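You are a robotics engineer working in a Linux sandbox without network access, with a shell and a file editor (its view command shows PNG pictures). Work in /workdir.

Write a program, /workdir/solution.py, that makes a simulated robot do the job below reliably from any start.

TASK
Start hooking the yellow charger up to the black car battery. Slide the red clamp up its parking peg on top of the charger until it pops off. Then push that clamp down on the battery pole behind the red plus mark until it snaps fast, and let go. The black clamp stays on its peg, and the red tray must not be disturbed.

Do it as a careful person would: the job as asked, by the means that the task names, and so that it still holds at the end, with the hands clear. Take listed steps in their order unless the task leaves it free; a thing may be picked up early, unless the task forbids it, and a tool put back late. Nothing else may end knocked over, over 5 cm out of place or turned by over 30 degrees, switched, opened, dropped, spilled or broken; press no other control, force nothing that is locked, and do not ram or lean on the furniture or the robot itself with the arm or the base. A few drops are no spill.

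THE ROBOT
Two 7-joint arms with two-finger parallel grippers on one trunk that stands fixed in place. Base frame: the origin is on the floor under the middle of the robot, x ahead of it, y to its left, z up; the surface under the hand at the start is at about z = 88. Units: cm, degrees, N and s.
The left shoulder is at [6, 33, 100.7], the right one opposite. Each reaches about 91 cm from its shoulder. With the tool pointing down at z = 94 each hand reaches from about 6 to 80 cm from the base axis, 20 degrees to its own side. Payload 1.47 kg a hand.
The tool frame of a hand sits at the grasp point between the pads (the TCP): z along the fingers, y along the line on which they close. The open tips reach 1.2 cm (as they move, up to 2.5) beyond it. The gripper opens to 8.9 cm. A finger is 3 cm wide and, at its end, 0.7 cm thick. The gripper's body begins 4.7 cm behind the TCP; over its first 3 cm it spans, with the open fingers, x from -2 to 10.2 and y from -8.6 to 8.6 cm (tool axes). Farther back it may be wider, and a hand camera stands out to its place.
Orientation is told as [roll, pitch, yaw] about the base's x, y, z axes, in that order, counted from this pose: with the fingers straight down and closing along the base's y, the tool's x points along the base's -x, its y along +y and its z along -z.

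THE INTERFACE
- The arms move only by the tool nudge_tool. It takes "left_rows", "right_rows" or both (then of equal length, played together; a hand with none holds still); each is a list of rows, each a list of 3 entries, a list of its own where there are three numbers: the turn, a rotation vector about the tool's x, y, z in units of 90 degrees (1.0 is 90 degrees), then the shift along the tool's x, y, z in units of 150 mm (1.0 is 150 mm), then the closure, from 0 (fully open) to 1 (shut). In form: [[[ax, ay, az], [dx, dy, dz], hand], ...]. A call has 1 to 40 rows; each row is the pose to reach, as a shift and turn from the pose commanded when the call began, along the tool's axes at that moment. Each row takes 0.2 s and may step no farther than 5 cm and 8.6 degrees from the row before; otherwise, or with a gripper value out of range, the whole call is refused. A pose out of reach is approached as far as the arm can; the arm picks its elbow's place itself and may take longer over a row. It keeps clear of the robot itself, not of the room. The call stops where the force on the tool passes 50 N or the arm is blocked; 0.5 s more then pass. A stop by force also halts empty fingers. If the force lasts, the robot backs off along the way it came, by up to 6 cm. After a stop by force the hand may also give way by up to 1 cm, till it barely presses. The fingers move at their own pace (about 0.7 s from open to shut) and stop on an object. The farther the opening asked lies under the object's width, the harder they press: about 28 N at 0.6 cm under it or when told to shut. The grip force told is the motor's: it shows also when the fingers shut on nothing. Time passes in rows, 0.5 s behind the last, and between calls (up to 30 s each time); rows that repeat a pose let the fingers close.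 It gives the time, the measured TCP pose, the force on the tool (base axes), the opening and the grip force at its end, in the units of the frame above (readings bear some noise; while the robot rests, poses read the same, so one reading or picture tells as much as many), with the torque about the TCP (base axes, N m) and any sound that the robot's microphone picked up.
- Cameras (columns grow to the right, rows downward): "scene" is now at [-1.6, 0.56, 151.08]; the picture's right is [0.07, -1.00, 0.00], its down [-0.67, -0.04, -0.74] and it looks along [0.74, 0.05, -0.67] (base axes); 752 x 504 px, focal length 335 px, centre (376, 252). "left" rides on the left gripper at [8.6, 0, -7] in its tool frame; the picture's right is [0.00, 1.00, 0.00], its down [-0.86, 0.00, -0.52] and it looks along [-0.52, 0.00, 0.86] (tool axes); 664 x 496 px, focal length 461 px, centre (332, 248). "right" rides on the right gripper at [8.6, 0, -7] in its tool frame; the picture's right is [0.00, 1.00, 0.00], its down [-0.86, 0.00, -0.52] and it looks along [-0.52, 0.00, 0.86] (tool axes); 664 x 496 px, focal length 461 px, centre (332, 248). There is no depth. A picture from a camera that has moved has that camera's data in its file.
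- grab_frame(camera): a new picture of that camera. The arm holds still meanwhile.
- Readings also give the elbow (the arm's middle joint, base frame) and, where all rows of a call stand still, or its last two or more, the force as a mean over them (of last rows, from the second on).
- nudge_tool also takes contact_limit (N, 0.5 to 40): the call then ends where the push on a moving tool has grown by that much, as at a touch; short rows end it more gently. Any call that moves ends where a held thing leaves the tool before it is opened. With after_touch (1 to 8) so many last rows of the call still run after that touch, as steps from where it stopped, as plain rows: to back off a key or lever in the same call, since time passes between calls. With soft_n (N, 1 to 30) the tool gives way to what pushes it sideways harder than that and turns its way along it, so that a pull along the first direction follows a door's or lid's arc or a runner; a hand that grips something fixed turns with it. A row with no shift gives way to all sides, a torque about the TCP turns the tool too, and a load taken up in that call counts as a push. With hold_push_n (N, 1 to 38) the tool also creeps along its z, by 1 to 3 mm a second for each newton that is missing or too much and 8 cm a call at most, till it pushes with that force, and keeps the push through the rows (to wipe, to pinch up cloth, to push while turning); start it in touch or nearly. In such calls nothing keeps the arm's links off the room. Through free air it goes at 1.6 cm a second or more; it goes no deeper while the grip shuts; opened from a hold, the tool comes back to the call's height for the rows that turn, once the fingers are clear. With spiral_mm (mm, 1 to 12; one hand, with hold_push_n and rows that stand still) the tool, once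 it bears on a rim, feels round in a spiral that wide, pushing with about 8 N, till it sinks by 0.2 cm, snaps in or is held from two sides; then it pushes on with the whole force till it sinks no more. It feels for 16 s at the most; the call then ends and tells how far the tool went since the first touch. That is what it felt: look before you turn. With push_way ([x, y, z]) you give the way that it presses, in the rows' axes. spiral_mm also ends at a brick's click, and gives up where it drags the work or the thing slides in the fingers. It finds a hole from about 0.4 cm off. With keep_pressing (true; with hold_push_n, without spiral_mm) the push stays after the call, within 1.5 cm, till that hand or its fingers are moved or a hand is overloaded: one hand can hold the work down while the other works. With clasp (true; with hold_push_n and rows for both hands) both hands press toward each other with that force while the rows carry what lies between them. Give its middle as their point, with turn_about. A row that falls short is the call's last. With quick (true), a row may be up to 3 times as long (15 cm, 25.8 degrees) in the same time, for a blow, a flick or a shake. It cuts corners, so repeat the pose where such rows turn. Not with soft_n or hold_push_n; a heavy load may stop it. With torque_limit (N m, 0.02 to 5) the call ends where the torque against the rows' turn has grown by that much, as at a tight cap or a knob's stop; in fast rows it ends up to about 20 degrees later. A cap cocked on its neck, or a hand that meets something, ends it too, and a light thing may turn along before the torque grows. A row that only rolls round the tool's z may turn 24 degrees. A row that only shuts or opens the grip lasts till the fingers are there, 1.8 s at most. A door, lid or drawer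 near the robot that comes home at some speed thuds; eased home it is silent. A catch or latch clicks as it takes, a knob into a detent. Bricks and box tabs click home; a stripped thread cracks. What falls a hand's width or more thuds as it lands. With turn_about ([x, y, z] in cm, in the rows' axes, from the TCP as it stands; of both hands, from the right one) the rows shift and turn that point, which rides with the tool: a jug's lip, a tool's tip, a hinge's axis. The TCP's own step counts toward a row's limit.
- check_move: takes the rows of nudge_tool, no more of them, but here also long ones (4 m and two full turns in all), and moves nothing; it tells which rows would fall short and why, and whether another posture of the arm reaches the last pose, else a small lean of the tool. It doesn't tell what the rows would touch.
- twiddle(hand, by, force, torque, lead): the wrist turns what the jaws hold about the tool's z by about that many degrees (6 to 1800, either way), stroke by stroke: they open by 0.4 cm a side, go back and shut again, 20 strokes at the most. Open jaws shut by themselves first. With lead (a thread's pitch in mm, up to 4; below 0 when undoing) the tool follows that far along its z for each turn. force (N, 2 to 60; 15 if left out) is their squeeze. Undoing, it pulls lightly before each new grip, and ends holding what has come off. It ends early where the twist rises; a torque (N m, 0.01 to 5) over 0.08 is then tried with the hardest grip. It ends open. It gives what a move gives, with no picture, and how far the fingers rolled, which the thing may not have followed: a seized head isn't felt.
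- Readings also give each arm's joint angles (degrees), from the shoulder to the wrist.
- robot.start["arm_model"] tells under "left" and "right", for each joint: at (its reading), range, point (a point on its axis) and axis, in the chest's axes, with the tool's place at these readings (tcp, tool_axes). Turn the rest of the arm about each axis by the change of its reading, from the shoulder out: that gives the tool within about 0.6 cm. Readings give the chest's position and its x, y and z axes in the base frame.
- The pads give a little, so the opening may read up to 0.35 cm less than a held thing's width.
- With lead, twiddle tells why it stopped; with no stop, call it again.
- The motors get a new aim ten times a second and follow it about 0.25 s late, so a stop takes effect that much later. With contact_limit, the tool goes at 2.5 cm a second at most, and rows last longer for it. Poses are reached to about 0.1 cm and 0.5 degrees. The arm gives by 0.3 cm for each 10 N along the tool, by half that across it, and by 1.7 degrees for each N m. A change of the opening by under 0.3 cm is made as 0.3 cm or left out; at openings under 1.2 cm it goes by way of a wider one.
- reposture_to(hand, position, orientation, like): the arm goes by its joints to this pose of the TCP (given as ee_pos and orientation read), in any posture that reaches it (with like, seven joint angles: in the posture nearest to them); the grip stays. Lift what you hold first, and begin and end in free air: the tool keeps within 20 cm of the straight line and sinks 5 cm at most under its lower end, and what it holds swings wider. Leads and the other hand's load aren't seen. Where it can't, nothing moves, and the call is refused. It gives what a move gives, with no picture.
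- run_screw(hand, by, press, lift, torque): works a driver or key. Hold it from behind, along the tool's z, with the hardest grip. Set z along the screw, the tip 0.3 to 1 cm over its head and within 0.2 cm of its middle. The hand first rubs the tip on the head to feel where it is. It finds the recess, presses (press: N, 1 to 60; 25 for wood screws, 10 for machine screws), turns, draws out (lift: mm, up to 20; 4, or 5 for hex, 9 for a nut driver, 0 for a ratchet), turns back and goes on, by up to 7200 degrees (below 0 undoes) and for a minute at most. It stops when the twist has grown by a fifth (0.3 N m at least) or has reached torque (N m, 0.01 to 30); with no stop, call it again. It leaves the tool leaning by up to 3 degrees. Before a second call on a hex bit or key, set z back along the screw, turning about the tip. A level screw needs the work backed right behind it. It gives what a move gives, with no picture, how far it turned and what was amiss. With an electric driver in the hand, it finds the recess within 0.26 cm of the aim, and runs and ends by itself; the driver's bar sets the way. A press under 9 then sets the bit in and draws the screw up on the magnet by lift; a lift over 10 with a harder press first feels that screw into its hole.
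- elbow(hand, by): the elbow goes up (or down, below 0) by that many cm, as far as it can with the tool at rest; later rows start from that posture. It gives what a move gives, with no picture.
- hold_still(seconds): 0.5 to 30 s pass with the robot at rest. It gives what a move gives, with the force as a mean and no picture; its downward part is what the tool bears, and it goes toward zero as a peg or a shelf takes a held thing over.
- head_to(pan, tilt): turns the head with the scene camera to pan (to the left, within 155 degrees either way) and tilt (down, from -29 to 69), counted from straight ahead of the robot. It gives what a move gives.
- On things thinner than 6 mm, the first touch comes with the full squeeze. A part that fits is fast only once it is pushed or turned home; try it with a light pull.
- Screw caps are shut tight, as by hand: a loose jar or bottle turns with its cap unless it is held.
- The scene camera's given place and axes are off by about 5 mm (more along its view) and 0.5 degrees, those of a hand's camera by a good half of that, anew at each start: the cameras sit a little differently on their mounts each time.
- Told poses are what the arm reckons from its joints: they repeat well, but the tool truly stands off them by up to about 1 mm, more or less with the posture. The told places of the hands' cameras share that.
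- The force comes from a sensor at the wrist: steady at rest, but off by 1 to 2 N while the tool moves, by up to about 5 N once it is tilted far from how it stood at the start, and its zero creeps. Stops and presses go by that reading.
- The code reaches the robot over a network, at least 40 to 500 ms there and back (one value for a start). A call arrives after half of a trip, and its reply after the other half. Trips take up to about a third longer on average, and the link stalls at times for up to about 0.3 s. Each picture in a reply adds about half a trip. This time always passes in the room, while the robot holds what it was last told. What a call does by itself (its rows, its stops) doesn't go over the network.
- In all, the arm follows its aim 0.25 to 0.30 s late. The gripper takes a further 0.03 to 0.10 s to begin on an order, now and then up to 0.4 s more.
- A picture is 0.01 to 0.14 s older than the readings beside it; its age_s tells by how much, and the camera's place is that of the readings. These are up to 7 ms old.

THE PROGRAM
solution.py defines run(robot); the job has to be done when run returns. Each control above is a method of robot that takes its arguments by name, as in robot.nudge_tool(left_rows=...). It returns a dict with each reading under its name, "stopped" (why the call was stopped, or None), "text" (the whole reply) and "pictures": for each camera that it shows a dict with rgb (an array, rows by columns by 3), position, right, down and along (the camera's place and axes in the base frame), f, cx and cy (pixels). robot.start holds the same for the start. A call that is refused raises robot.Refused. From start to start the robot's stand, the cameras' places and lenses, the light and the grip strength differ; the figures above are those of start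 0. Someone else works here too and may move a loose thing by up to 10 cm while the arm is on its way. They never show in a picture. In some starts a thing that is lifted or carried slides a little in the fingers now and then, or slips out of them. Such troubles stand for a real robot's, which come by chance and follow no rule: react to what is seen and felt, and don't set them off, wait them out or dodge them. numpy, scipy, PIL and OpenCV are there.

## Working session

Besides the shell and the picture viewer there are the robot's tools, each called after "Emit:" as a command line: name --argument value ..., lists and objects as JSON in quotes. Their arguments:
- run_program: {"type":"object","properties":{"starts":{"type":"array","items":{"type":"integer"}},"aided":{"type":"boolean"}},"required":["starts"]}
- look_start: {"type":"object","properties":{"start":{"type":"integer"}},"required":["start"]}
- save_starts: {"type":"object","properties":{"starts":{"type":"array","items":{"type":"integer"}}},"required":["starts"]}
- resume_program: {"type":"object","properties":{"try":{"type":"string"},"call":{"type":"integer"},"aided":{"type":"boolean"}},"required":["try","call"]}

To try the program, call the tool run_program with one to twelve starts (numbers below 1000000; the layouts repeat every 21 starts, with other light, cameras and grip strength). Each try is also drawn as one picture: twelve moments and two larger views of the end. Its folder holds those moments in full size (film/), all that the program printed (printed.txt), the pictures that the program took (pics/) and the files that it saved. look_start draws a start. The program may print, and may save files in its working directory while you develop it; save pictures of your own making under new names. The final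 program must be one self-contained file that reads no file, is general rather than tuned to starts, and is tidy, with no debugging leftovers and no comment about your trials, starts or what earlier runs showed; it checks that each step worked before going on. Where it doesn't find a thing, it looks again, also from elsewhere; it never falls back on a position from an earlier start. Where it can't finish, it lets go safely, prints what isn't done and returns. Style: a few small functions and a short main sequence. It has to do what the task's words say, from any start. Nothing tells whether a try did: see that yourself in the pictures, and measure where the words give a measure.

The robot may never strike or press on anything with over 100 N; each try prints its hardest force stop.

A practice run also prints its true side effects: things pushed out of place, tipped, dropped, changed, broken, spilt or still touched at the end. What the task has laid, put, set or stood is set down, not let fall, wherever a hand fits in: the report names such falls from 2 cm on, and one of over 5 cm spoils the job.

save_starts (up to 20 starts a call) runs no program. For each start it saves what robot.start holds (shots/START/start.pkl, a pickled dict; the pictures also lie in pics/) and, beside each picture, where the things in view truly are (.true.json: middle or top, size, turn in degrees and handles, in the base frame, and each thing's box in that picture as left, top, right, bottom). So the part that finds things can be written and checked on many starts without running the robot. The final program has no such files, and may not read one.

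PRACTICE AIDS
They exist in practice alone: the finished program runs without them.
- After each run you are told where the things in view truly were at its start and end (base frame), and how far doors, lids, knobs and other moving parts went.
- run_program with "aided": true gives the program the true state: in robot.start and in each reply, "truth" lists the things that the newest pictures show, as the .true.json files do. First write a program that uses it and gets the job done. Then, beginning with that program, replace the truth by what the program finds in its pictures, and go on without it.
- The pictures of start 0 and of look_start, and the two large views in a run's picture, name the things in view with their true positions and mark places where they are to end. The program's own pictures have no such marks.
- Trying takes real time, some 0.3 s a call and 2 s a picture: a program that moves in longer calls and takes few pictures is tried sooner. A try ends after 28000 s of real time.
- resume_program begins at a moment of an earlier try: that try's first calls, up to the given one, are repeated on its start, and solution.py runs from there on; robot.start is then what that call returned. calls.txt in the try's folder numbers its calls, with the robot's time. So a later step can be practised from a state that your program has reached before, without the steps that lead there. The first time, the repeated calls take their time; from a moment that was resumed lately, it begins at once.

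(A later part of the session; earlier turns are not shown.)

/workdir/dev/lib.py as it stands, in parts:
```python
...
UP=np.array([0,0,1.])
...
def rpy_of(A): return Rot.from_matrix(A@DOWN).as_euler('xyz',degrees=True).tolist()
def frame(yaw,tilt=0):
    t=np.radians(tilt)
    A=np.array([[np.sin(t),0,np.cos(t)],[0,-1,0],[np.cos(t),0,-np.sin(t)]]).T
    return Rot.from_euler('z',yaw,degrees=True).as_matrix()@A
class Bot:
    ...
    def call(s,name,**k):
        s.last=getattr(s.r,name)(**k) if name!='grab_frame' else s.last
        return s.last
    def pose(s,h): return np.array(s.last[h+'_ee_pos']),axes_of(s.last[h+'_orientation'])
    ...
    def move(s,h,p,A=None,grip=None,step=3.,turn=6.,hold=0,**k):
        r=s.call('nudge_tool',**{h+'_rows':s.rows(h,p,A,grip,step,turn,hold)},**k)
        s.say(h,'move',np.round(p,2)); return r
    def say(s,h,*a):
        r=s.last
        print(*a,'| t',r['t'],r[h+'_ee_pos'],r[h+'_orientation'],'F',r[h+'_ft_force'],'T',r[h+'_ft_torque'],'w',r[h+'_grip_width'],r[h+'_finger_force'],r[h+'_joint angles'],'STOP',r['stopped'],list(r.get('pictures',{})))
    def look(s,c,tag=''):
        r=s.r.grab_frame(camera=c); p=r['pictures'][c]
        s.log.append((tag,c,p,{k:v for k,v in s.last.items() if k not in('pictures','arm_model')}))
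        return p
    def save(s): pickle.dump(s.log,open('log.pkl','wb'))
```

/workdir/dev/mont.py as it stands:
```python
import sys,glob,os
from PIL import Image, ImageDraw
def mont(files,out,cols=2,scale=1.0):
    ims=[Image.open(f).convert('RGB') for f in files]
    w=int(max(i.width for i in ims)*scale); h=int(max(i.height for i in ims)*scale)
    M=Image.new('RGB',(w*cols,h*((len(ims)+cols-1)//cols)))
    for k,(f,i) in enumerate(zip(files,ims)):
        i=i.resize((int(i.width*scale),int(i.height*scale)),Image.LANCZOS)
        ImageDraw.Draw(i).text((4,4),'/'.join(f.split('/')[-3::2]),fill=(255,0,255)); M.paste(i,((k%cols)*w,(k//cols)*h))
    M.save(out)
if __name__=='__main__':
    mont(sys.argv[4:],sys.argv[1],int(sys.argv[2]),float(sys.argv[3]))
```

View /workdir/runs/004_start0/film.png

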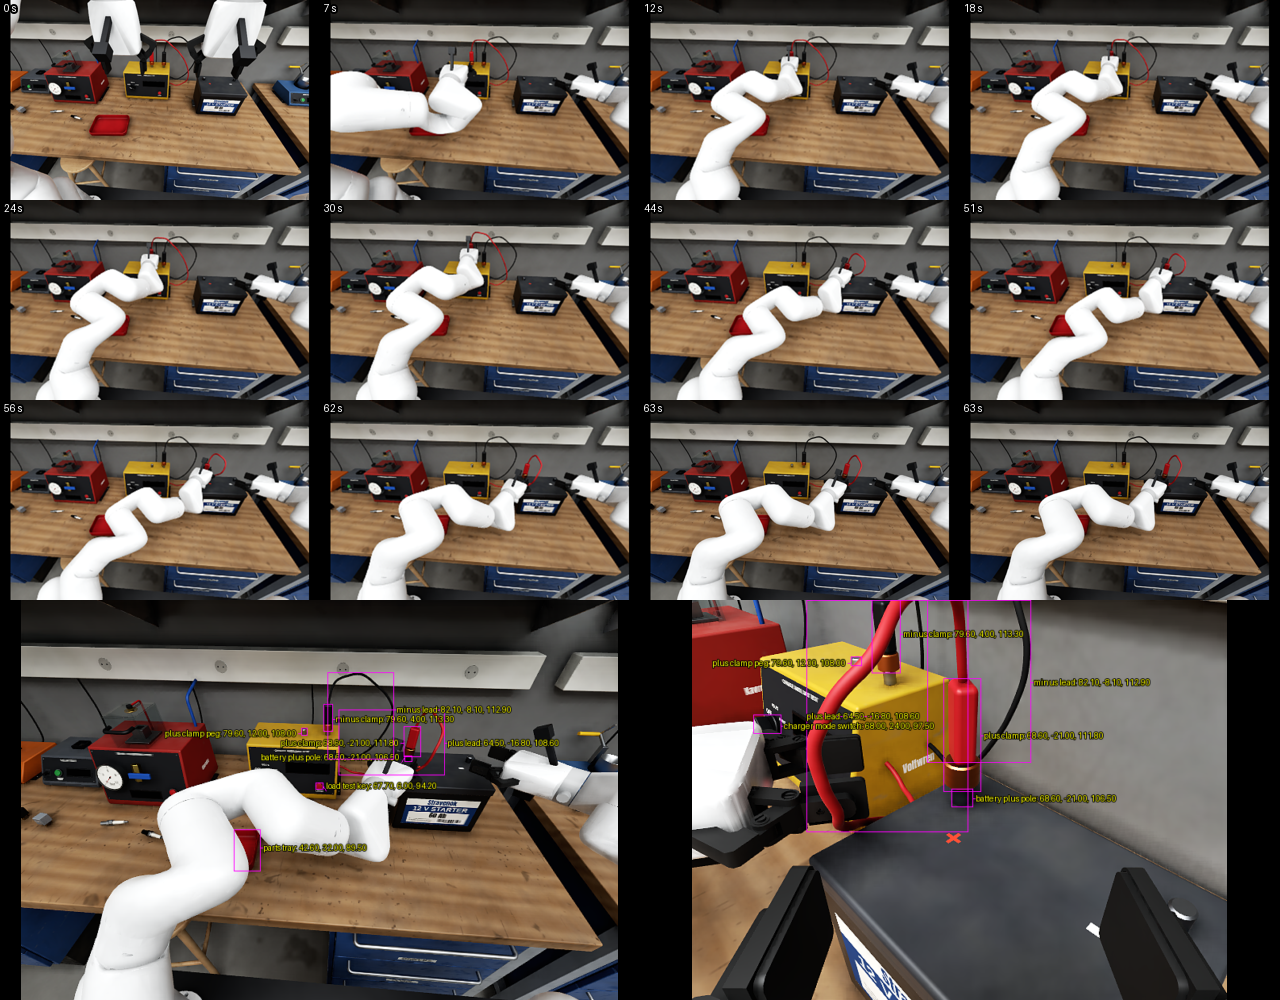

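```bash
cd /workdir/runs/004_start0/pics; python3 /workdir/dev/mont.py /tmp/a.png 4 0.7 010_left.png 011_right.png 024_left.png 025_right.png 027_left.png 028_right.png 031_left.png 032_right.png 034_left.png 035_right.png 045_left.png 046_right.png 054_left.png 055_right.png 056_scene.png
```

```text
(no output)
```

View /tmp/a.png

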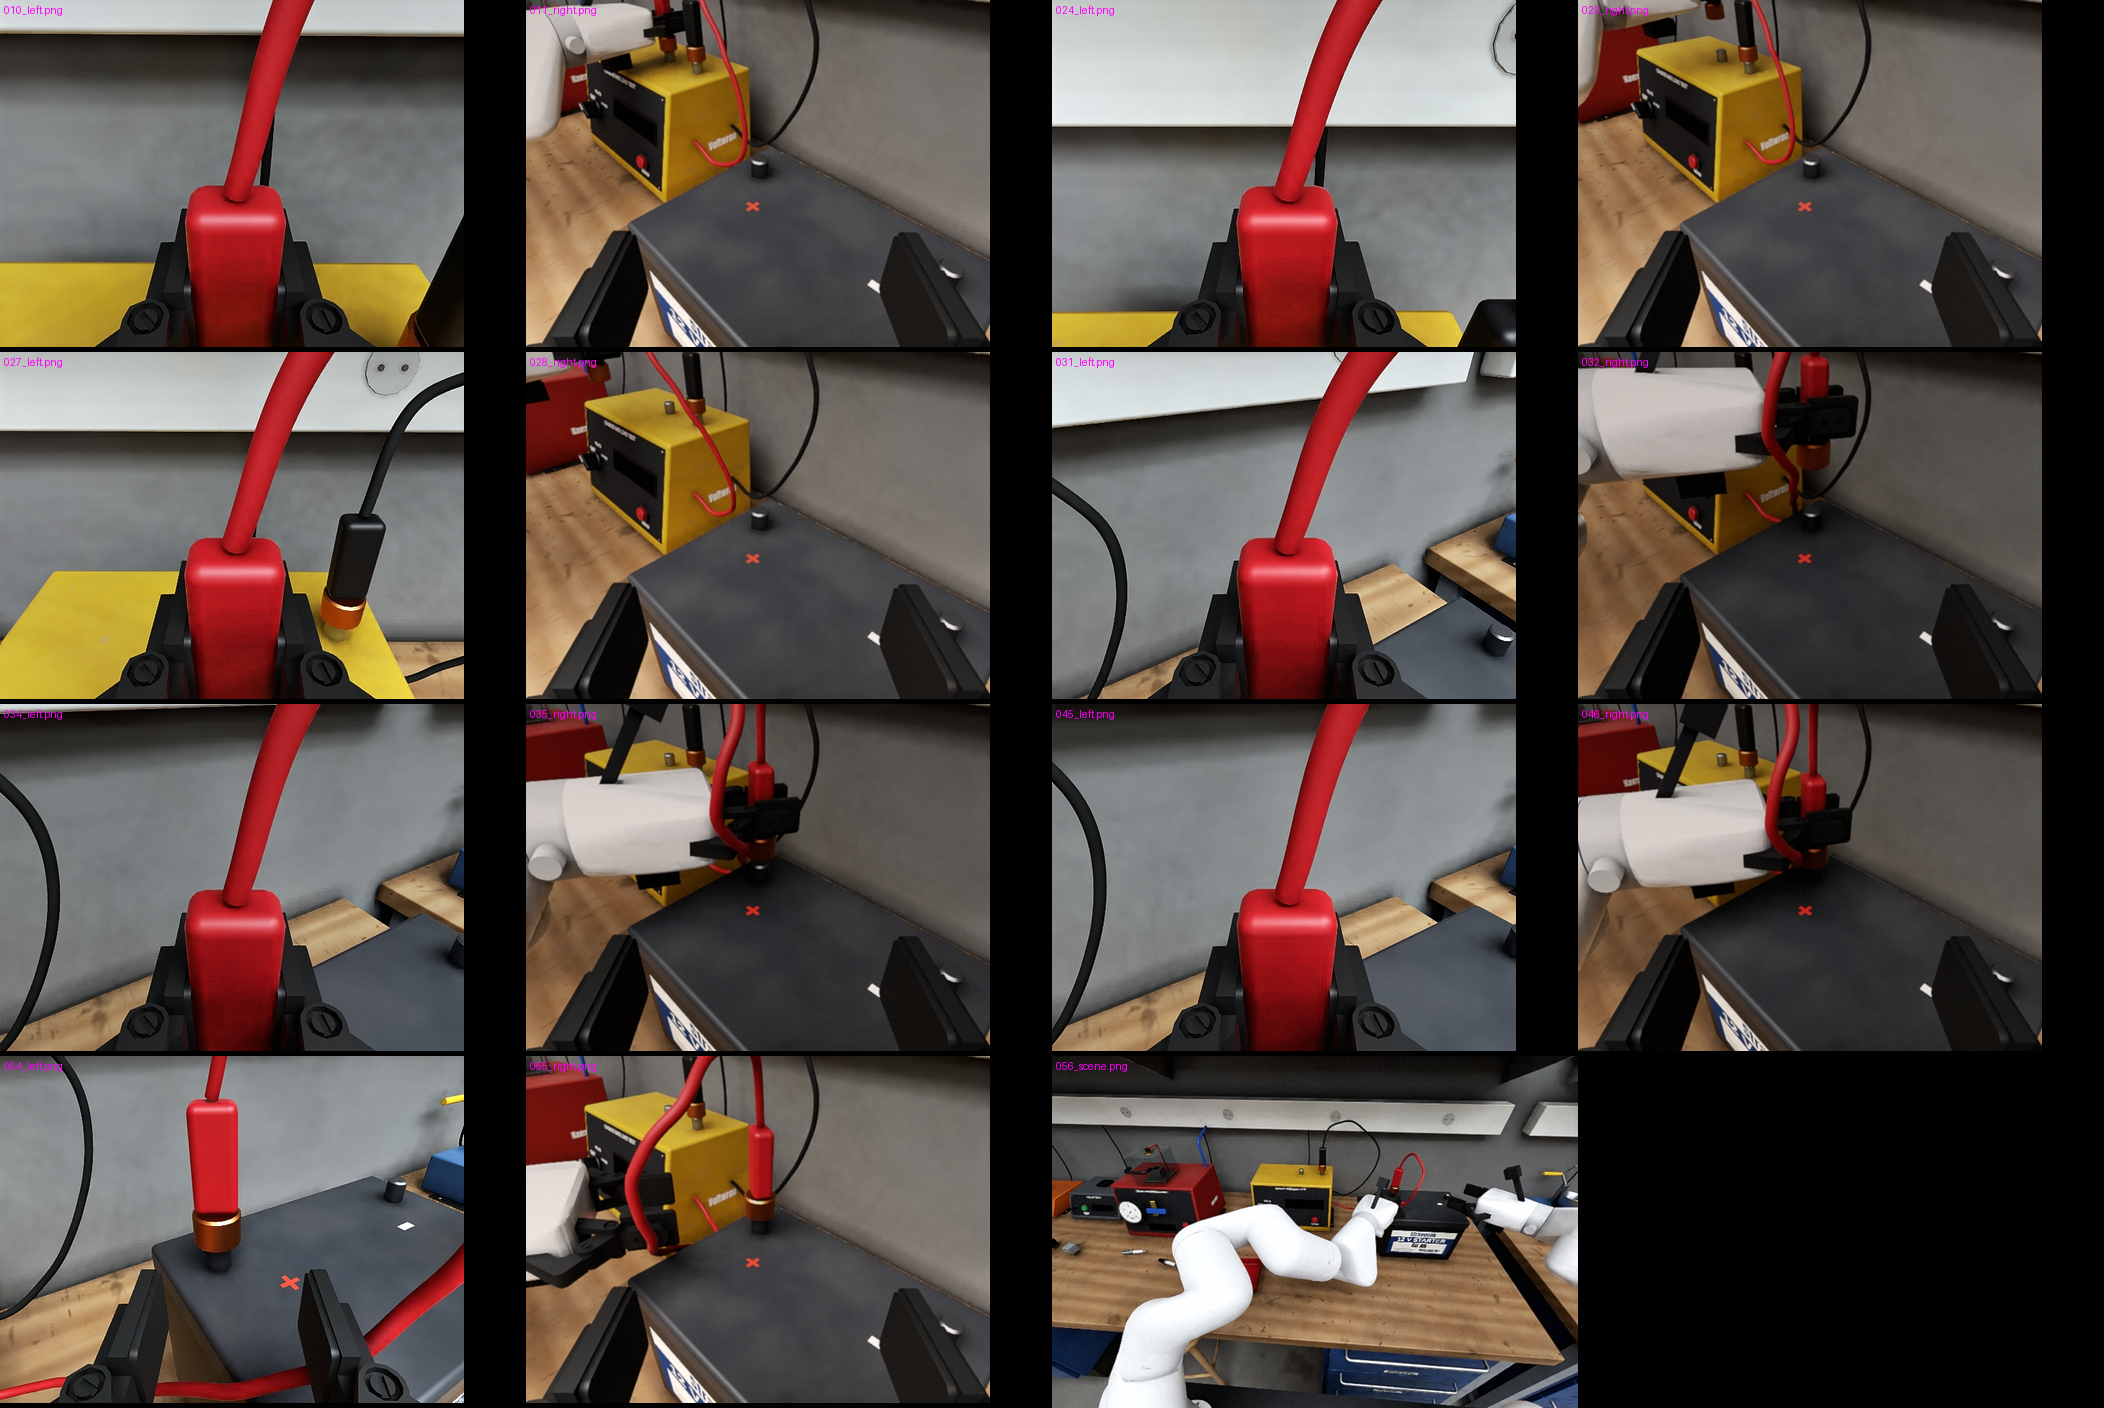

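```bash
cd /workdir; cat >> dev/lib.py <<'E'
def extra(r): return [l for l in r['text'].split('\n') if not l.startswith(('left_','right_','chest','head','t:','left joints','right joints'))]
def shift(b,h,d,step=1.,hold=0,grip=None,**k):
    p,A=b.pose(h); r=b.move(h,p+np.array(d),A,step=step,hold=hold,grip=grip,**k); e=extra(r)
    if e: print('   ',e)
    return r
def truth(r): return {t['name']:t for t in r.get('truth',[])}
E
cat dev/lib.py > solution.py; cat >> solution.py <<'E'
def run(robot):
    b=Bot(robot)
    T=truth(robot.start)
    pole=np.array(T['battery plus pole']['centre'])+[0,0,1]; peg=pole+[11,33,1.5]
    b.log.append(('truth',pole,peg,None))
    var=int(robot.start['pictures']['scene']['f']*10)%3
    print('variant',var)
    r=b.call('reposture_to',hand='left',position=[48,22,124],orientation=rpy_of(frame(-10,0)),like=[20,-10,10,135,10,-45,-10]); b.say('left')
    r=b.call('reposture_to',hand='right',position=[44,-32,124],orientation=rpy_of(frame(25,0)),like=[0,-30,0,135,60,30,-60]); b.say('right')
    b.look('left','wide');b.look('right','wide');b.look('scene','wide')
    A=frame(-25,0); x,y,z=A.T
    b.move('left',pole-z*14+y*3+UP*9,A,grip=0); b.look('left','pole')
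    b.move('left',pole-z*6+y*-1+UP*7,A,step=2); b.look('left','pole')
    b.move('left',pole-z*9+y*2+UP*4,A,step=2); b.look('left','pole')
    AR=frame(60,0)
    b.move('right',pole-AR[:,2]*20+UP*8,AR); b.look('right','pole')
    H=4.2
    A=frame(0,0); x,y,z=A.T
    b.move('left',pole+[-14,12,12],frame(-15,0))
    b.move('left',peg-z*16+y*-3+UP*9,A); b.look('left','clamp')
    b.move('left',peg-z*9+UP*H,A,grip=0.4); b.look('left','clamp')
    b.move('left',peg+[0.3,0,H],A,step=1.5,hold=1)
    shift(b,'left',[0,0,0],grip=1,hold=4); b.look('left','held')
    shift(b,'left',[0,0,2],step=0.25)
    b.move('left',peg+[0.3,0,H+4],A,step=1.5); b.look('left','held')
    A=frame(-25,0); x,y,z=A.T; off=z*0.3
    if var==0:
        b.move('left',peg+[-10,0,H+4],frame(0,0),step=2)
    elif var==1:
        b.move('left',peg+[-18,0,H+4],frame(0,0),step=2)
        b.move('left',pole+[-12,4,H+5.5],frame(-5,0),step=2); b.look('scene','carry')
    else:
        b.move('left',peg+[-10,0,H+10],frame(0,0),step=2)
        b.move('left',pole+[0,0,H+14],frame(-30,0),step=2); b.look('scene','carry')
    b.move('left',pole+off+UP*(H+4),A,step=2)
    b.look('left','held');b.look('right','over');b.look('scene','carry')
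    b.move('left',pole+off+UP*(H+1.2),A,step=1,hold=1)
    b.look('right','near')
    shift(b,'left',[0,0,-2],step=0.25,contact_limit=4)
    shift(b,'left',[0,0,0],hold=14,hold_push_n=36,push_way=[-1,0,0])
    r=b.call('hold_still',seconds=0.5); b.say('left','still')
    b.look('left','held');b.look('right','on')
    f=r['left_ft_force'][2]-1
    shift(b,'left',[0,0,f/30],hold=2)
    shift(b,'left',[0,0,0],grip=0.4,hold=3)
    shift(b,'left',-z*10,step=1.5); b.look('left','done');b.look('right','done')
    shift(b,'left',-z*10+UP*3,step=1.5); b.look('left','done');b.look('right','done');b.look('scene','done')
    b.save()
E
python3 -c "
import pickle
for s in range(23): print(s,int(pickle.load(open(f'shots/{s}/start.pkl','rb'))['pictures']['scene']['f']*10)%3,end='; ')"
```

```text
0 2; 1 1; 2 0; 3 0; 4 0; 5 2; 6 2; 7 1; 8 1; 9 1; 10 1; 11 0; 12 1; 13 1; 14 1; 15 2; 16 0; 17 1; 18 0; 19 2; 20 2; 21 0; 22 1; 
```

Emit:
run_program --starts '[0,1,2,3,4,5]' --aided true

```text
start 0: the program ran to its end; ended at 68 s after 47 calls; force stops 0; side effects: none; picture: runs/005_start0/film.png
truly, at the start (base frame, cm): plus clamp peg middle [79.6, 12.0, 108.0], turned -90.0 degrees; battery plus pole middle [68.6, -21.0, 106.5], turned -90.0 degrees; minus clamp middle [79.6, 4.0, 113.3], turned -90.0 degrees; parts tray middle [42.6, 32.0, 89.5], turned -86.0 degrees
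truly, at the end (base frame, cm): plus clamp peg middle [79.6, 12.0, 108.0], turned -90.0 degrees; battery plus pole middle [68.6, -21.0, 106.5], turned -90.0 degrees; minus clamp middle [79.6, 4.0, 113.3], turned -90.0 degrees; parts tray middle [42.6, 32.0, 89.5], turned -86.0 degrees; plus lead middle [67.7, -18.6, 109.3]; plus clamp middle [68.6, -21.0, 111.8], turned -115.0 degrees; minus lead middle [82.1, -8.1, 112.9]; load test key middle [67.7, 6.0, 94.2], slid to -0.0 (shut 0.0, open 0.4); charger mode switch middle [68.0, 24.0, 97.5], turned to 0.0 degrees (shut 0.0, open 120.0)
truly, parts that move: charger mode switch turns from 0 (shut) to 120 (open) degrees: 0 at the start, 0 to 0 on the way, 0 at the end; load test key slides from 0 (shut) to 4 (open) mm: -0 at the start, -0 to -0 on the way, -0 at the end; ignition key slides from 0 (shut) to 4 (open) mm: -0 at the start, -0 to -0 on the way, -0 at the end
.67, -21.02, 125.71] [-100.7, 89.8, 49.2] F [-1.5, 1.1, -0.3] T [0.1, 0.14, 0.11] w 2.56 28.2 [66.1, 48.0, -40.4, 61.1, 34.1, -10.0, -5.0] STOP None []
move [ 68.87 -21.13 115.7 ] | t 46.5 [68.78, -21.08, 115.78] [41.8, 89.8, -163.0] F [-1.8, 0.7, 1.0] T [0.08, 0.24, 0.1] w 2.56 27.0 [73.6, 58.3, -50.6, 67.8, 44.1, -17.3, -0.2] STOP None []
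move [ 68.87 -21.13 112.9 ] | t 49.2 [68.88, -21.22, 112.85] [-151.7, 89.8, 3.0] F [-1.9, 0.4, 1.4] T [0.1, 0.26, 0.14] w 2.56 28.0 [71.8, 59.5, -46.5, 68.8, 41.8, -21.9, 0.3] STOP None []
move [ 68.88 -21.22 110.85] | t 51.4 [68.78, -21.19, 111.99] [-87.3, 90.0, 67.3] F [-3.7, 1.5, 1.3] T [0.12, 0.31, 0.11] w 2.56 28.2 [71.7, 59.7, -45.8, 69.5, 41.4, -22.8, 0.5] STOP stopped in row 5 (left hand): the force on the tool changed by as much as was asked; the commanded pose now lies on the row's line, as far along as the tool got []
    ["stopped in row 5 (left hand): the force on the tool changed by as much as was asked; the commanded pose now lies on the row's line, as far along as the tool got"]
move [ 68.78 -21.19 111.99] | t 55.7 [68.74, -21.16, 111.68] [179.7, 87.7, -25.7] F [-1.5, 0.0, 3.1] T [0.47, 0.76, 0.16] w 2.56 27.9 [70.9, 60.9, -44.8, 69.0, 41.2, -26.1, 1.0] STOP stopped in row 15 (left hand): the arm was blocked; the commanded pose is now the measured one []
    ['heard: snap', 'stops so far: 1', 'stopped in row 15 (left hand): the arm was blocked; the commanded pose is now the measured one']
still | t 56.9 [68.75, -21.17, 111.68] [-179.4, 87.4, -24.8] F [0.4, -0.9, 0.1] T [0.11, -0.01, 0.06] w 2.56 27.9 [70.8, 61.2, -44.9, 68.7, 41.3, -26.4, 1.0] STOP None []
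move [ 68.75 -21.17 111.65] | t 59.0 [68.74, -21.17, 111.68] [-178.8, 87.1, -24.3] F [-4.0, 1.4, 4.8] T [0.31, 0.72, 0.12] w 2.56 28.1 [70.7, 61.3, -44.7, 68.7, 41.1, -26.8, 1.2] STOP None []
    ['stops so far: 1']
move [ 68.74 -21.17 111.68] | t 61.7 [68.74, -21.17, 111.68] [-179.5, 87.2, -25.0] F [-1.7, 0.8, 1.5] T [0.08, 0.24, 0.09] w 5.36 0.0 [70.7, 61.2, -44.7, 68.7, 41.1, -26.8, 1.2] STOP None []
    ['stops so far: 1']
move [ 59.68 -16.94 111.68] | t 63.9 [59.63, -16.85, 111.57] [-179.6, 87.2, -25.0] F [-1.8, 0.8, 1.6] T [0.1, 0.25, 0.06] w 5.36 0.1 [82.5, 42.3, -40.6, 100.4, 36.0, -42.4, -1.1] STOP None []
    ['stops so far: 1']
move [ 50.57 -12.62 114.57] | t 66.8 [50.62, -12.62, 114.58] [179.8, 87.1, -25.6] F [-1.6, 0.8, 1.7] T [0.11, 0.27, 0.06] w 5.36 0.1 [96.8, 24.5, -42.4, 120.2, 41.9, -50.6, -12.4] STOP None []
    ['stops so far: 1']

start 1: the program ran to its end; ended at 73 s after 47 calls; force stops 0; side effects: none; picture: runs/005_start1/film.png
truly, at the start (base frame, cm): battery plus pole middle [73.6, -16.0, 106.5], turned -90.0 degrees; minus clamp middle [84.6, 9.0, 113.3], turned -90.0 degrees; parts tray middle [47.6, 37.0, 89.5], turned -86.0 degrees
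truly, at the end (base frame, cm): plus clamp peg middle [84.6, 17.0, 108.0], turned -90.0 degrees; battery plus pole middle [73.6, -16.0, 106.5], turned -90.0 degrees; minus clamp middle [84.6, 9.0, 113.3], turned -90.0 degrees; parts tray middle [47.6, 37.0, 89.5], turned -86.0 degrees; plus lead middle [61.5, -12.3, 91.0]; plus clamp middle [56.3, -30.8, 89.4], turned 74.0 degrees; load test key middle [72.7, 11.0, 94.2], slid to -0.0 (shut 0.0, open 0.4); minus lead middle [87.1, -3.1, 112.9]; charger mode switch middle [73.0, 29.0, 97.5], turned to 0.0 degrees (shut 0.0, open 120.0)
truly, parts that move: charger mode switch turns from 0 (shut) to 120 (open) degrees: 0 at the start, 0 to 0 on the way, 0 at the end; load test key slides from 0 (shut) to 4 (open) mm: -0 at the start, -0 to -0 on the way, -0 at the end
18.6, -24.7, 14.3] STOP None []
move [ 66.6  17.  117.2] | t 43.0 [66.61, 17.01, 117.16] [-84.8, 90.0, 95.2] F [1.2, 0.3, -1.6] T [0.02, -0.02, 0.03] w 2.57 27.9 [80.8, 18.6, -60.6, 125.7, 31.2, -43.2, -6.7] STOP None []
move [ 61.6 -12.  117.2] | t 47.0 [61.59, -12.12, 117.32] [69.6, 89.6, -115.3] F [1.1, 1.0, -1.4] T [0.0, 0.01, -0.06] w 2.57 27.5 [84.1, 50.6, -47.6, 67.7, 106.8, -36.8, -65.9] STOP None []
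move [ 73.87 -16.13 115.7 ] | t 49.9 [73.9, -16.08, 115.67] [-137.3, 89.5, 17.4] F [0.8, 1.1, -0.9] T [-0.02, 0.02, -0.14] w 2.57 27.7 [73.6, 79.2, -89.6, 55.0, 133.5, 8.9, -52.5] STOP None []
move [ 73.87 -16.13 112.9 ] | t 53.1 [73.83, -16.18, 112.95] [63.8, 90.0, -140.8] F [0.7, 1.5, -1.0] T [-0.05, -0.02, -0.2] w 2.57 27.7 [74.4, 81.9, -90.1, 55.9, 138.1, 8.1, -54.5] STOP None []
move [ 73.83 -16.18 110.95] | t 55.6 [73.82, -16.12, 112.03] [2.1, 90.0, 157.3] F [0.6, 1.2, -0.7] T [-0.01, 0.04, -0.14] w 2.57 27.8 [74.8, 83.1, -91.0, 56.7, 140.7, 8.4, -55.7] STOP stopped in row 6 (left hand): the force on the tool changed by as much as was asked; the commanded pose now lies on the row's line, as far along as the tool got []
    ["stopped in row 6 (left hand): the force on the tool changed by as much as was asked; the commanded pose now lies on the row's line, as far along as the tool got"]
move [ 73.82 -16.12 112.03] | t 59.4 [73.67, -16.08, 111.73] [-179.6, 88.5, -24.3] F [9.6, -5.7, 35.8] T [-0.08, 0.19, -0.14] w 2.57 27.9 [74.8, 85.6, -94.0, 56.7, 146.3, 8.1, -57.3] STOP None []
    ['heard: snap']
still | t 60.8 [73.67, -16.08, 111.73] [-179.7, 88.5, -24.3] F [9.8, -5.7, 35.4] T [-0.14, 0.12, -0.15] w 2.57 27.9 [74.8, 85.7, -94.1, 56.7, 146.4, 8.0, -57.4] STOP None []
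move [ 73.67 -16.08 112.88] | t 63.5 [73.73, -16.11, 111.66] [-179.7, 89.0, -24.4] F [6.1, -3.2, 21.4] T [0.11, 0.08, -0.16] w 2.57 27.9 [74.8, 85.0, -93.2, 56.6, 144.9, 8.2, -56.9] STOP None []
move [ 73.73 -16.11 111.66] | t 66.1 [73.77, -16.1, 111.67] [176.6, 89.1, -28.2] F [1.7, 2.0, -0.2] T [-0.03, 0.01, -0.2] w 5.32 0.1 [74.8, 85.0, -93.2, 56.8, 144.9, 8.4, -57.0] STOP None []
move [ 64.71 -11.87 111.67] | t 68.4 [65.11, -11.55, 109.95] [89.7, 89.9, -114.8] F [6.5, 3.1, -1.0] T [0.03, -0.07, -0.12] w 5.24 0.1 [98.6, 89.2, -98.2, 93.1, 156.5, 20.7, -66.2] STOP None []
move [ 56.05  -7.32 112.95] | t 71.8 [55.71, -7.62, 113.01] [51.1, 89.7, -153.7] F [0.9, 1.1, -0.4] T [-0.04, 0.0, -0.18] w 5.37 0.1 [118.0, 85.3, -101.6, 115.3, 151.5, 24.7, -68.8] STOP None []
    ['heard: pop']

start 2: the program ran to its end; ended at 76 s after 45 calls; force stops 0; side effects: none; picture: runs/005_start2/film.png
truly, at the start (base frame, cm): battery plus pole middle [68.6, -16.0, 106.5], turned -90.0 degrees; minus clamp middle [79.6, 9.0, 113.3], turned -90.0 degrees; parts tray middle [42.6, 37.0, 89.5], turned -86.0 degrees
truly, at the end (base frame, cm): plus clamp peg middle [79.6, 17.0, 108.0], turned -90.0 degrees; battery plus pole middle [68.6, -16.0, 106.5], turned -90.0 degrees; minus clamp middle [79.6, 9.0, 113.3], turned -90.0 degrees; parts tray middle [42.6, 37.0, 89.5], turned -86.0 degrees; plus lead middle [66.3, -12.7, 109.5]; plus clamp middle [68.6, -16.0, 111.8], turned -115.0 degrees; minus lead middle [82.1, -3.1, 112.9]; load test key middle [67.7, 11.0, 94.2], slid to -0.0 (shut 0.0, open 0.4); charger mode switch middle [68.0, 29.0, 97.5], turned to 0.0 degrees (shut 0.0, open 120.0)
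truly, parts that move: charger mode switch turns from 0 (shut) to 120 (open) degrees: 0 at the start, 0 to 0 on the way, 0 at the end; load test key slides from 0 (shut) to 4 (open) mm: -0 at the start, -0 to -0 on the way, -0 at the end; ignition key slides from 0 (shut) to 4 (open) mm: -0 at the start, -0 to -0 on the way, -0 at the end
.22] [-163.4, 90.0, 16.7] F [1.7, -4.3, -3.1] T [0.06, -0.32, 0.68] w 2.57 28.0 [73.2, 23.6, -57.6, 120.3, 26.6, -40.4, -0.3] STOP None []
move [ 68.87 -16.13 115.7 ] | t 50.6 [68.84, -16.17, 115.65] [-124.3, 89.6, 30.5] F [1.4, -2.5, -2.9] T [-0.11, -0.3, 0.33] w 2.57 28.0 [70.6, 47.2, -42.8, 83.1, 25.8, -27.4, 7.0] STOP None []
move [ 68.87 -16.13 112.9 ] | t 54.1 [68.85, -16.14, 112.84] [9.4, 89.8, 164.2] F [1.7, -3.1, -2.5] T [-0.1, -0.26, 0.38] w 2.57 27.8 [69.9, 48.8, -41.2, 84.4, 25.8, -30.0, 7.9] STOP None []
move [ 68.85 -16.14 110.84] | t 56.5 [68.81, -16.05, 112.16] [-0.7, 89.5, 154.1] F [1.2, -2.3, -2.8] T [-0.13, -0.28, 0.28] w 2.57 27.7 [69.7, 49.0, -40.9, 84.9, 25.7, -30.5, 8.1] STOP stopped in row 5 (left hand): the force on the tool changed by as much as was asked; the commanded pose now lies on the row's line, as far along as the tool got []
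    ["stopped in row 5 (left hand): the force on the tool changed by as much as was asked; the commanded pose now lies on the row's line, as far along as the tool got"]
move [ 68.81 -16.05 112.16] | t 61.0 [68.83, -16.01, 111.83] [169.3, 87.7, -35.6] F [2.6, -3.8, -0.3] T [0.22, 0.25, 0.42] w 2.57 28.0 [69.2, 51.3, -40.6, 83.9, 27.6, -34.1, 8.1] STOP stopped in row 15 (left hand): the arm was blocked; the commanded pose is now the measured one []
    ['heard: snap', 'stops so far: 1', 'stopped in row 15 (left hand): the arm was blocked; the commanded pose is now the measured one']
still | t 62.4 [68.88, -16.03, 111.82] [171.1, 87.1, -33.8] F [1.7, -3.2, 0.7] T [0.27, 0.17, 0.53] w 2.57 27.6 [69.1, 51.8, -40.7, 83.5, 27.9, -34.7, 8.2] STOP None []
move [ 68.88 -16.03 111.81] | t 65.3 [68.87, -16.03, 111.81] [172.3, 87.0, -32.6] F [5.0, -4.5, -5.4] T [-0.18, -0.71, 0.33] w 2.57 27.7 [69.0, 51.9, -40.6, 83.5, 27.8, -34.9, 8.2] STOP None []
    ['stops so far: 1']
move [ 68.87 -16.03 111.81] | t 67.8 [68.87, -16.01, 111.82] [172.4, 86.9, -32.5] F [1.6, -2.7, -2.2] T [-0.16, -0.31, 0.38] w 5.32 0.0 [68.9, 51.9, -40.5, 83.5, 27.6, -35.1, 8.3] STOP None []
    ['stops so far: 1']
move [ 59.81 -11.78 111.82] | t 70.2 [59.69, -11.69, 111.79] [165.7, 87.2, -39.2] F [1.4, -3.5, -2.3] T [-0.15, -0.31, 0.42] w 5.36 0.0 [81.1, 35.2, -40.7, 111.1, 28.5, -47.3, 3.1] STOP None []
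    ['stops so far: 1']
move [ 50.63  -7.46 114.79] | t 73.6 [50.67, -7.56, 114.8] [166.3, 87.2, -38.7] F [1.6, -3.5, -2.0] T [-0.13, -0.27, 0.41] w 5.36 0.0 [95.0, 16.0, -42.3, 129.5, 36.4, -54.6, -11.7] STOP None []
    ['stops so far: 1']

start 3: the program ran to its end; ended at 76 s after 45 calls; force stops 0; side effects: none; picture: runs/005_start3/film.png
truly, at the start (base frame, cm): plus clamp peg middle [79.6, 12.0, 108.0], turned -90.0 degrees; battery plus pole middle [68.6, -21.0, 106.5], turned -90.0 degrees; minus clamp middle [79.6, 4.0, 113.3], turned -90.0 degrees; parts tray middle [42.6, 32.0, 89.5], turned -86.0 degrees; chamber air valve middle [59.0, 60.4, 101.8], turned to -0.0 degrees (shut 0.0, open 90.0)
truly, at the end (base frame, cm): plus clamp peg middle [79.6, 12.0, 108.0], turned -90.0 degrees; battery plus pole middle [68.6, -21.0, 106.5], turned -90.0 degrees; minus clamp middle [79.6, 4.0, 113.3], turned -90.0 degrees; parts tray middle [42.6, 32.0, 89.5], turned -86.0 degrees; plus lead middle [67.9, -18.4, 109.3]; plus clamp middle [68.6, -21.0, 111.8], turned -115.0 degrees; minus lead middle [82.1, -8.1, 112.9]; load test key middle [67.7, 6.0, 94.2], slid to -0.0 (shut 0.0, open 0.4); charger mode switch middle [68.0, 24.0, 97.5], turned to 0.0 degrees (shut 0.0, open 120.0)
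truly, parts that move: chamber air valve turns from 0 (shut) to 90 (open) degrees: -0 at the start, -0 to -0 on the way, -0 at the end; charger mode switch turns from 0 (shut) to 120 (open) degrees: 0 at the start, 0 to 0 on the way, 0 at the end; load test key slides from 0 (shut) to 4 (open) mm: -0 at the start, -0 to -0 on the way, -0 at the end; ignition key slides from 0 (shut) to 4 (open) mm: -0 at the start, -0 to -0 on the way, -0 at the end
, 12.08, 117.27] [-130.2, 90.0, 50.1] F [0.5, -0.2, -0.6] T [-0.02, 0.01, 0.09] w 2.56 28.1 [75.8, 28.0, -54.3, 113.8, 39.8, -38.0, -8.8] STOP None []
move [ 68.87 -21.13 115.7 ] | t 50.5 [68.78, -21.21, 115.69] [-16.7, 90.0, 138.1] F [-0.2, 0.1, -0.3] T [0.0, 0.0, 0.11] w 2.56 28.0 [72.5, 57.9, -48.1, 66.9, 45.3, -18.2, -3.5] STOP None []
move [ 68.87 -21.13 112.9 ] | t 54.2 [68.89, -21.05, 112.89] [6.0, 90.0, 160.8] F [0.1, 0.1, -0.1] T [0.0, 0.0, 0.09] w 2.56 27.8 [71.2, 58.6, -44.5, 68.6, 43.4, -22.1, -2.9] STOP None []
move [ 68.89 -21.05 110.89] | t 57.0 [68.83, -21.15, 111.95] [-4.0, 89.9, 150.8] F [-0.4, 0.1, 0.0] T [-0.01, 0.01, 0.06] w 2.56 28.3 [71.0, 59.1, -43.8, 69.0, 43.2, -23.0, -2.7] STOP stopped in row 6 (left hand): the force on the tool changed by as much as was asked; the commanded pose now lies on the row's line, as far along as the tool got []
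    ["stopped in row 6 (left hand): the force on the tool changed by as much as was asked; the commanded pose now lies on the row's line, as far along as the tool got"]
move [ 68.83 -21.15 111.95] | t 61.5 [68.72, -21.13, 111.58] [174.5, 87.7, -30.9] F [0.5, -2.7, 1.9] T [-0.01, 0.0, 0.16] w 2.56 28.5 [69.9, 60.4, -42.4, 68.3, 42.4, -26.8, -1.9] STOP stopped in row 15 (left hand): the arm was blocked; the commanded pose is now the measured one []
    ['heard: snap', 'stops so far: 1', 'stopped in row 15 (left hand): the arm was blocked; the commanded pose is now the measured one']
still | t 62.9 [68.72, -21.13, 111.57] [175.8, 87.2, -29.6] F [-2.1, -0.9, 5.0] T [0.25, 0.42, 0.14] w 2.56 27.9 [69.8, 60.7, -42.4, 68.1, 42.4, -27.4, -1.7] STOP None []
move [ 68.72 -21.13 111.7 ] | t 65.7 [68.73, -21.13, 111.57] [176.0, 87.1, -29.4] F [-1.7, 0.0, 3.4] T [0.21, 0.47, 0.09] w 2.56 28.0 [69.7, 60.8, -42.4, 68.0, 42.4, -27.5, -1.7] STOP None []
    ['stops so far: 1']
move [ 68.73 -21.13 111.57] | t 67.7 [68.79, -21.07, 111.69] [168.7, 87.4, -36.7] F [0.1, 0.0, 0.6] T [-0.02, 0.02, 0.07] w 5.36 0.0 [69.7, 60.4, -42.2, 68.2, 42.3, -27.0, -1.7] STOP None []
    ['stops so far: 1']
move [ 59.73 -16.84 111.69] | t 70.0 [59.68, -16.84, 111.64] [171.2, 87.3, -34.2] F [-0.1, -0.1, 0.3] T [-0.01, -0.01, 0.09] w 5.36 0.0 [80.7, 41.3, -37.7, 99.9, 36.8, -42.9, -3.4] STOP None []
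    ['stops so far: 1']
move [ 50.62 -12.61 114.64] | t 73.7 [50.65, -12.67, 114.65] [170.7, 87.3, -34.7] F [0.3, 0.1, 0.4] T [0.0, 0.0, 0.04] w 5.36 0.0 [93.8, 23.4, -38.6, 119.6, 42.5, -51.1, -14.2] STOP None []
    ['stops so far: 1']

start 4: the program ran to its end; ended at 57 s after 45 calls; force stops 0; side effects: none; picture: runs/005_start4/film.png
truly, at the start (base frame, cm): battery plus pole middle [73.6, -16.0, 106.5], turned -90.0 degrees; minus clamp middle [84.6, 9.0, 113.3], turned -90.0 degrees; parts tray middle [47.6, 37.0, 89.5], turned -86.0 degrees
truly, at the end (base frame, cm): plus clamp peg middle [84.6, 17.0, 108.0], turned -90.0 degrees; battery plus pole middle [73.6, -16.0, 106.5], turned -90.0 degrees; minus clamp middle [84.6, 9.0, 113.3], turned -90.0 degrees; parts tray middle [47.6, 37.0, 89.5], turned -86.0 degrees; plus lead middle [70.4, -12.1, 109.0]; plus clamp middle [73.6, -16.0, 111.8], turned -115.0 degrees; minus lead middle [87.1, -3.1, 112.9]; load test key middle [72.7, 11.0, 94.2], slid to -0.0 (shut 0.0, open 0.4); charger mode switch middle [73.0, 29.0, 97.5], turned to 0.0 degrees (shut 0.0, open 120.0)
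truly, parts that move: charger mode switch turns from 0 (shut) to 120 (open) degrees: 0 at the start, 0 to 0 on the way, 0 at the end; load test key slides from 0 (shut) to 4 (open) mm: -0 at the start, -0 to -0 on the way, -0 at the end
.0, 90.8] F [-2.6, -1.9, -1.4] T [-0.02, -0.01, 0.23] w 2.57 27.8 [61.8, 30.7, -51.7, 109.6, 22.7, -36.2, 5.6] STOP None []
move [ 73.87 -16.13 115.7 ] | t 39.9 [73.92, -16.1, 115.73] [-59.4, 89.9, 95.7] F [-1.8, -1.7, -2.2] T [-0.12, -0.19, 0.39] w 2.57 28.2 [61.1, 54.2, -40.7, 68.5, 22.4, -21.3, 11.1] STOP None []
move [ 73.87 -16.13 112.9 ] | t 41.6 [73.88, -16.14, 112.96] [-42.3, 89.9, 112.7] F [-1.8, -2.1, -2.0] T [-0.13, -0.18, 0.45] w 2.57 27.9 [61.0, 56.1, -39.9, 69.8, 23.0, -24.3, 11.4] STOP None []
move [ 73.88 -16.14 110.96] | t 43.8 [73.84, -16.16, 111.82] [-137.5, 90.0, 17.5] F [-2.0, -2.1, -0.7] T [-0.14, -0.2, 0.41] w 2.57 28.3 [60.9, 57.0, -39.5, 70.3, 23.3, -25.9, 11.6] STOP stopped in row 8 (left hand): the force on the tool changed by as much as was asked; the commanded pose now lies on the row's line, as far along as the tool got []
    ["stopped in row 8 (left hand): the force on the tool changed by as much as was asked; the commanded pose now lies on the row's line, as far along as the tool got"]
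move [ 73.84 -16.16 111.82] | t 47.9 [73.85, -16.11, 111.62] [177.6, 87.3, -27.6] F [-0.2, -3.4, -2.0] T [-0.13, -0.22, 0.4] w 2.57 27.9 [60.4, 58.9, -39.4, 69.2, 24.6, -29.0, 11.4] STOP stopped in row 15 (left hand): the arm was blocked; the commanded pose is now the measured one []
    ['heard: snap', 'stops so far: 1', 'stopped in row 15 (left hand): the arm was blocked; the commanded pose is now the measured one']
still | t 49.0 [73.85, -16.11, 111.62] [178.7, 87.1, -26.5] F [-0.4, -3.6, -3.2] T [-0.27, -0.54, 0.38] w 2.57 27.8 [60.3, 59.1, -39.5, 69.0, 24.7, -29.3, 11.4] STOP None []
move [ 73.85 -16.11 111.48] | t 50.4 [73.84, -16.11, 111.62] [178.4, 87.0, -26.9] F [-4.1, -1.2, 5.3] T [0.24, 0.76, 0.62] w 2.57 28.1 [60.3, 59.2, -39.5, 69.0, 24.7, -29.5, 11.4] STOP None []
    ['stops so far: 1']
move [ 73.84 -16.11 111.62] | t 52.1 [73.86, -16.09, 111.53] [175.3, 87.3, -29.9] F [-1.6, -2.4, 1.5] T [-0.11, 0.11, 0.48] w 5.36 0.2 [60.2, 59.0, -39.3, 69.1, 24.5, -29.2, 11.5] STOP None []
    ['stops so far: 1']
move [ 64.8  -11.86 111.53] | t 54.1 [64.81, -11.8, 111.38] [178.3, 87.0, -26.9] F [-1.7, -2.2, -1.4] T [-0.14, -0.16, 0.44] w 5.36 0.0 [71.7, 40.8, -38.1, 101.8, 22.5, -44.6, 7.5] STOP None []
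    ['stops so far: 1']
move [ 55.75  -7.57 114.38] | t 56.3 [55.72, -7.6, 114.35] [178.8, 87.1, -26.5] F [-2.4, -1.9, -1.7] T [-0.16, -0.19, 0.42] w 5.36 0.0 [86.7, 22.3, -42.8, 123.9, 27.1, -51.3, -2.8] STOP None []
    ['stops so far: 1']

start 5: the program ran to its end; ended at 59 s after 47 calls; force stops 0; side effects: none; picture: runs/005_start5/film.png
truly, at the start (base frame, cm): plus clamp peg middle [79.6, 17.0, 108.0], turned -90.0 degrees; battery plus pole middle [68.6, -16.0, 106.5], turned -90.0 degrees; minus clamp middle [79.6, 9.0, 113.3], turned -90.0 degrees; parts tray middle [42.6, 37.0, 89.5], turned -86.0 degrees
truly, at the end (base frame, cm): plus clamp peg middle [79.6, 17.0, 108.0], turned -90.0 degrees; battery plus pole middle [68.6, -16.0, 106.5], turned -90.0 degrees; minus clamp middle [79.6, 9.0, 113.3], turned -90.0 degrees; parts tray middle [42.6, 37.0, 89.5], turned -86.0 degrees; plus lead middle [67.7, -13.5, 109.4]; plus clamp middle [68.6, -16.0, 111.8], turned -115.0 degrees; minus lead middle [82.1, -3.1, 112.9]; load test key middle [67.7, 11.0, 94.2], slid to -0.0 (shut 0.0, open 0.4); charger mode switch middle [68.0, 29.0, 97.5], turned to 0.0 degrees (shut 0.0, open 120.0)
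truly, parts that move: charger mode switch turns from 0 (shut) to 120 (open) degrees: 0 at the start, 0 to 0 on the way, 0 at the end; load test key slides from 0 (shut) to 4 (open) mm: -0 at the start, -0 to -0 on the way, -0 at the end
.8, -15.9, 125.64] [-69.9, 90.0, 80.2] F [0.9, 0.2, -1.2] T [0.06, -0.01, -0.02] w 2.55 27.9 [62.6, 36.6, -34.0, 77.3, 13.2, -17.9, 6.8] STOP None []
move [ 68.87 -16.13 115.7 ] | t 41.0 [68.71, -16.28, 115.79] [-42.0, 90.0, 112.9] F [0.4, -0.4, 0.4] T [0.05, 0.09, 0.05] w 2.55 28.2 [71.0, 47.0, -43.0, 83.0, 26.7, -26.7, 6.4] STOP None []
move [ 68.87 -16.13 112.9 ] | t 42.9 [68.88, -16.04, 112.82] [-33.3, 89.9, 121.7] F [0.7, -0.5, -0.1] T [0.0, 0.02, 0.04] w 2.55 28.2 [71.1, 49.7, -43.9, 84.8, 24.8, -29.7, 10.8] STOP None []
move [ 68.88 -16.04 110.82] | t 45.0 [68.84, -16.11, 111.82] [178.8, 90.0, -26.1] F [0.7, -0.7, 1.3] T [0.02, 0.06, 0.04] w 2.55 27.5 [70.8, 50.6, -43.4, 85.0, 25.2, -31.0, 11.0] STOP stopped in row 7 (left hand): the force on the tool changed by as much as was asked; the commanded pose now lies on the row's line, as far along as the tool got []
    ["stopped in row 7 (left hand): the force on the tool changed by as much as was asked; the commanded pose now lies on the row's line, as far along as the tool got"]
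move [ 68.84 -16.11 111.82] | t 49.1 [68.82, -16.14, 111.64] [173.9, 87.6, -31.3] F [0.1, -2.0, 2.3] T [0.46, 0.37, 0.1] w 2.55 28.1 [70.0, 52.2, -42.6, 84.1, 26.0, -34.1, 11.0] STOP stopped in row 15 (left hand): the arm was blocked; the commanded pose is now the measured one []
    ['heard: snap', 'stops so far: 1', 'stopped in row 15 (left hand): the arm was blocked; the commanded pose is now the measured one']
still | t 50.2 [68.83, -16.15, 111.64] [175.6, 87.2, -29.7] F [1.3, -3.7, 2.6] T [-0.11, -0.15, 0.06] w 2.55 27.6 [69.9, 52.5, -42.6, 83.9, 26.1, -34.6, 11.1] STOP None []
move [ 68.83 -16.15 111.69] | t 51.7 [68.83, -16.15, 111.64] [175.1, 87.1, -30.1] F [-2.1, -1.1, 1.5] T [0.37, 0.4, 0.07] w 2.55 27.4 [69.8, 52.6, -42.6, 83.9, 26.1, -34.7, 11.2] STOP None []
    ['stops so far: 1']
move [ 68.83 -16.15 111.64] | t 53.9 [68.83, -16.14, 111.65] [175.1, 87.1, -30.2] F [0.6, -0.3, 0.5] T [0.0, 0.03, 0.03] w 5.37 0.1 [69.9, 52.6, -42.6, 83.9, 26.2, -34.7, 11.2] STOP None []
    ['stops so far: 1']
move [ 59.77 -11.91 111.65] | t 55.9 [59.74, -11.87, 111.63] [175.9, 87.1, -29.3] F [0.4, -0.6, 0.5] T [0.03, 0.05, 0.04] w 5.37 0.0 [82.6, 36.5, -43.4, 111.2, 27.3, -47.1, 5.5] STOP None []
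    ['stops so far: 1']
move [ 50.68  -7.64 114.63] | t 58.2 [50.69, -7.63, 114.66] [174.7, 87.1, -30.6] F [0.9, -1.0, 0.5] T [0.02, 0.04, 0.07] w 5.37 0.1 [99.8, 17.8, -48.3, 129.9, 34.9, -53.9, -8.7] STOP None []
    ['stops so far: 1']
```

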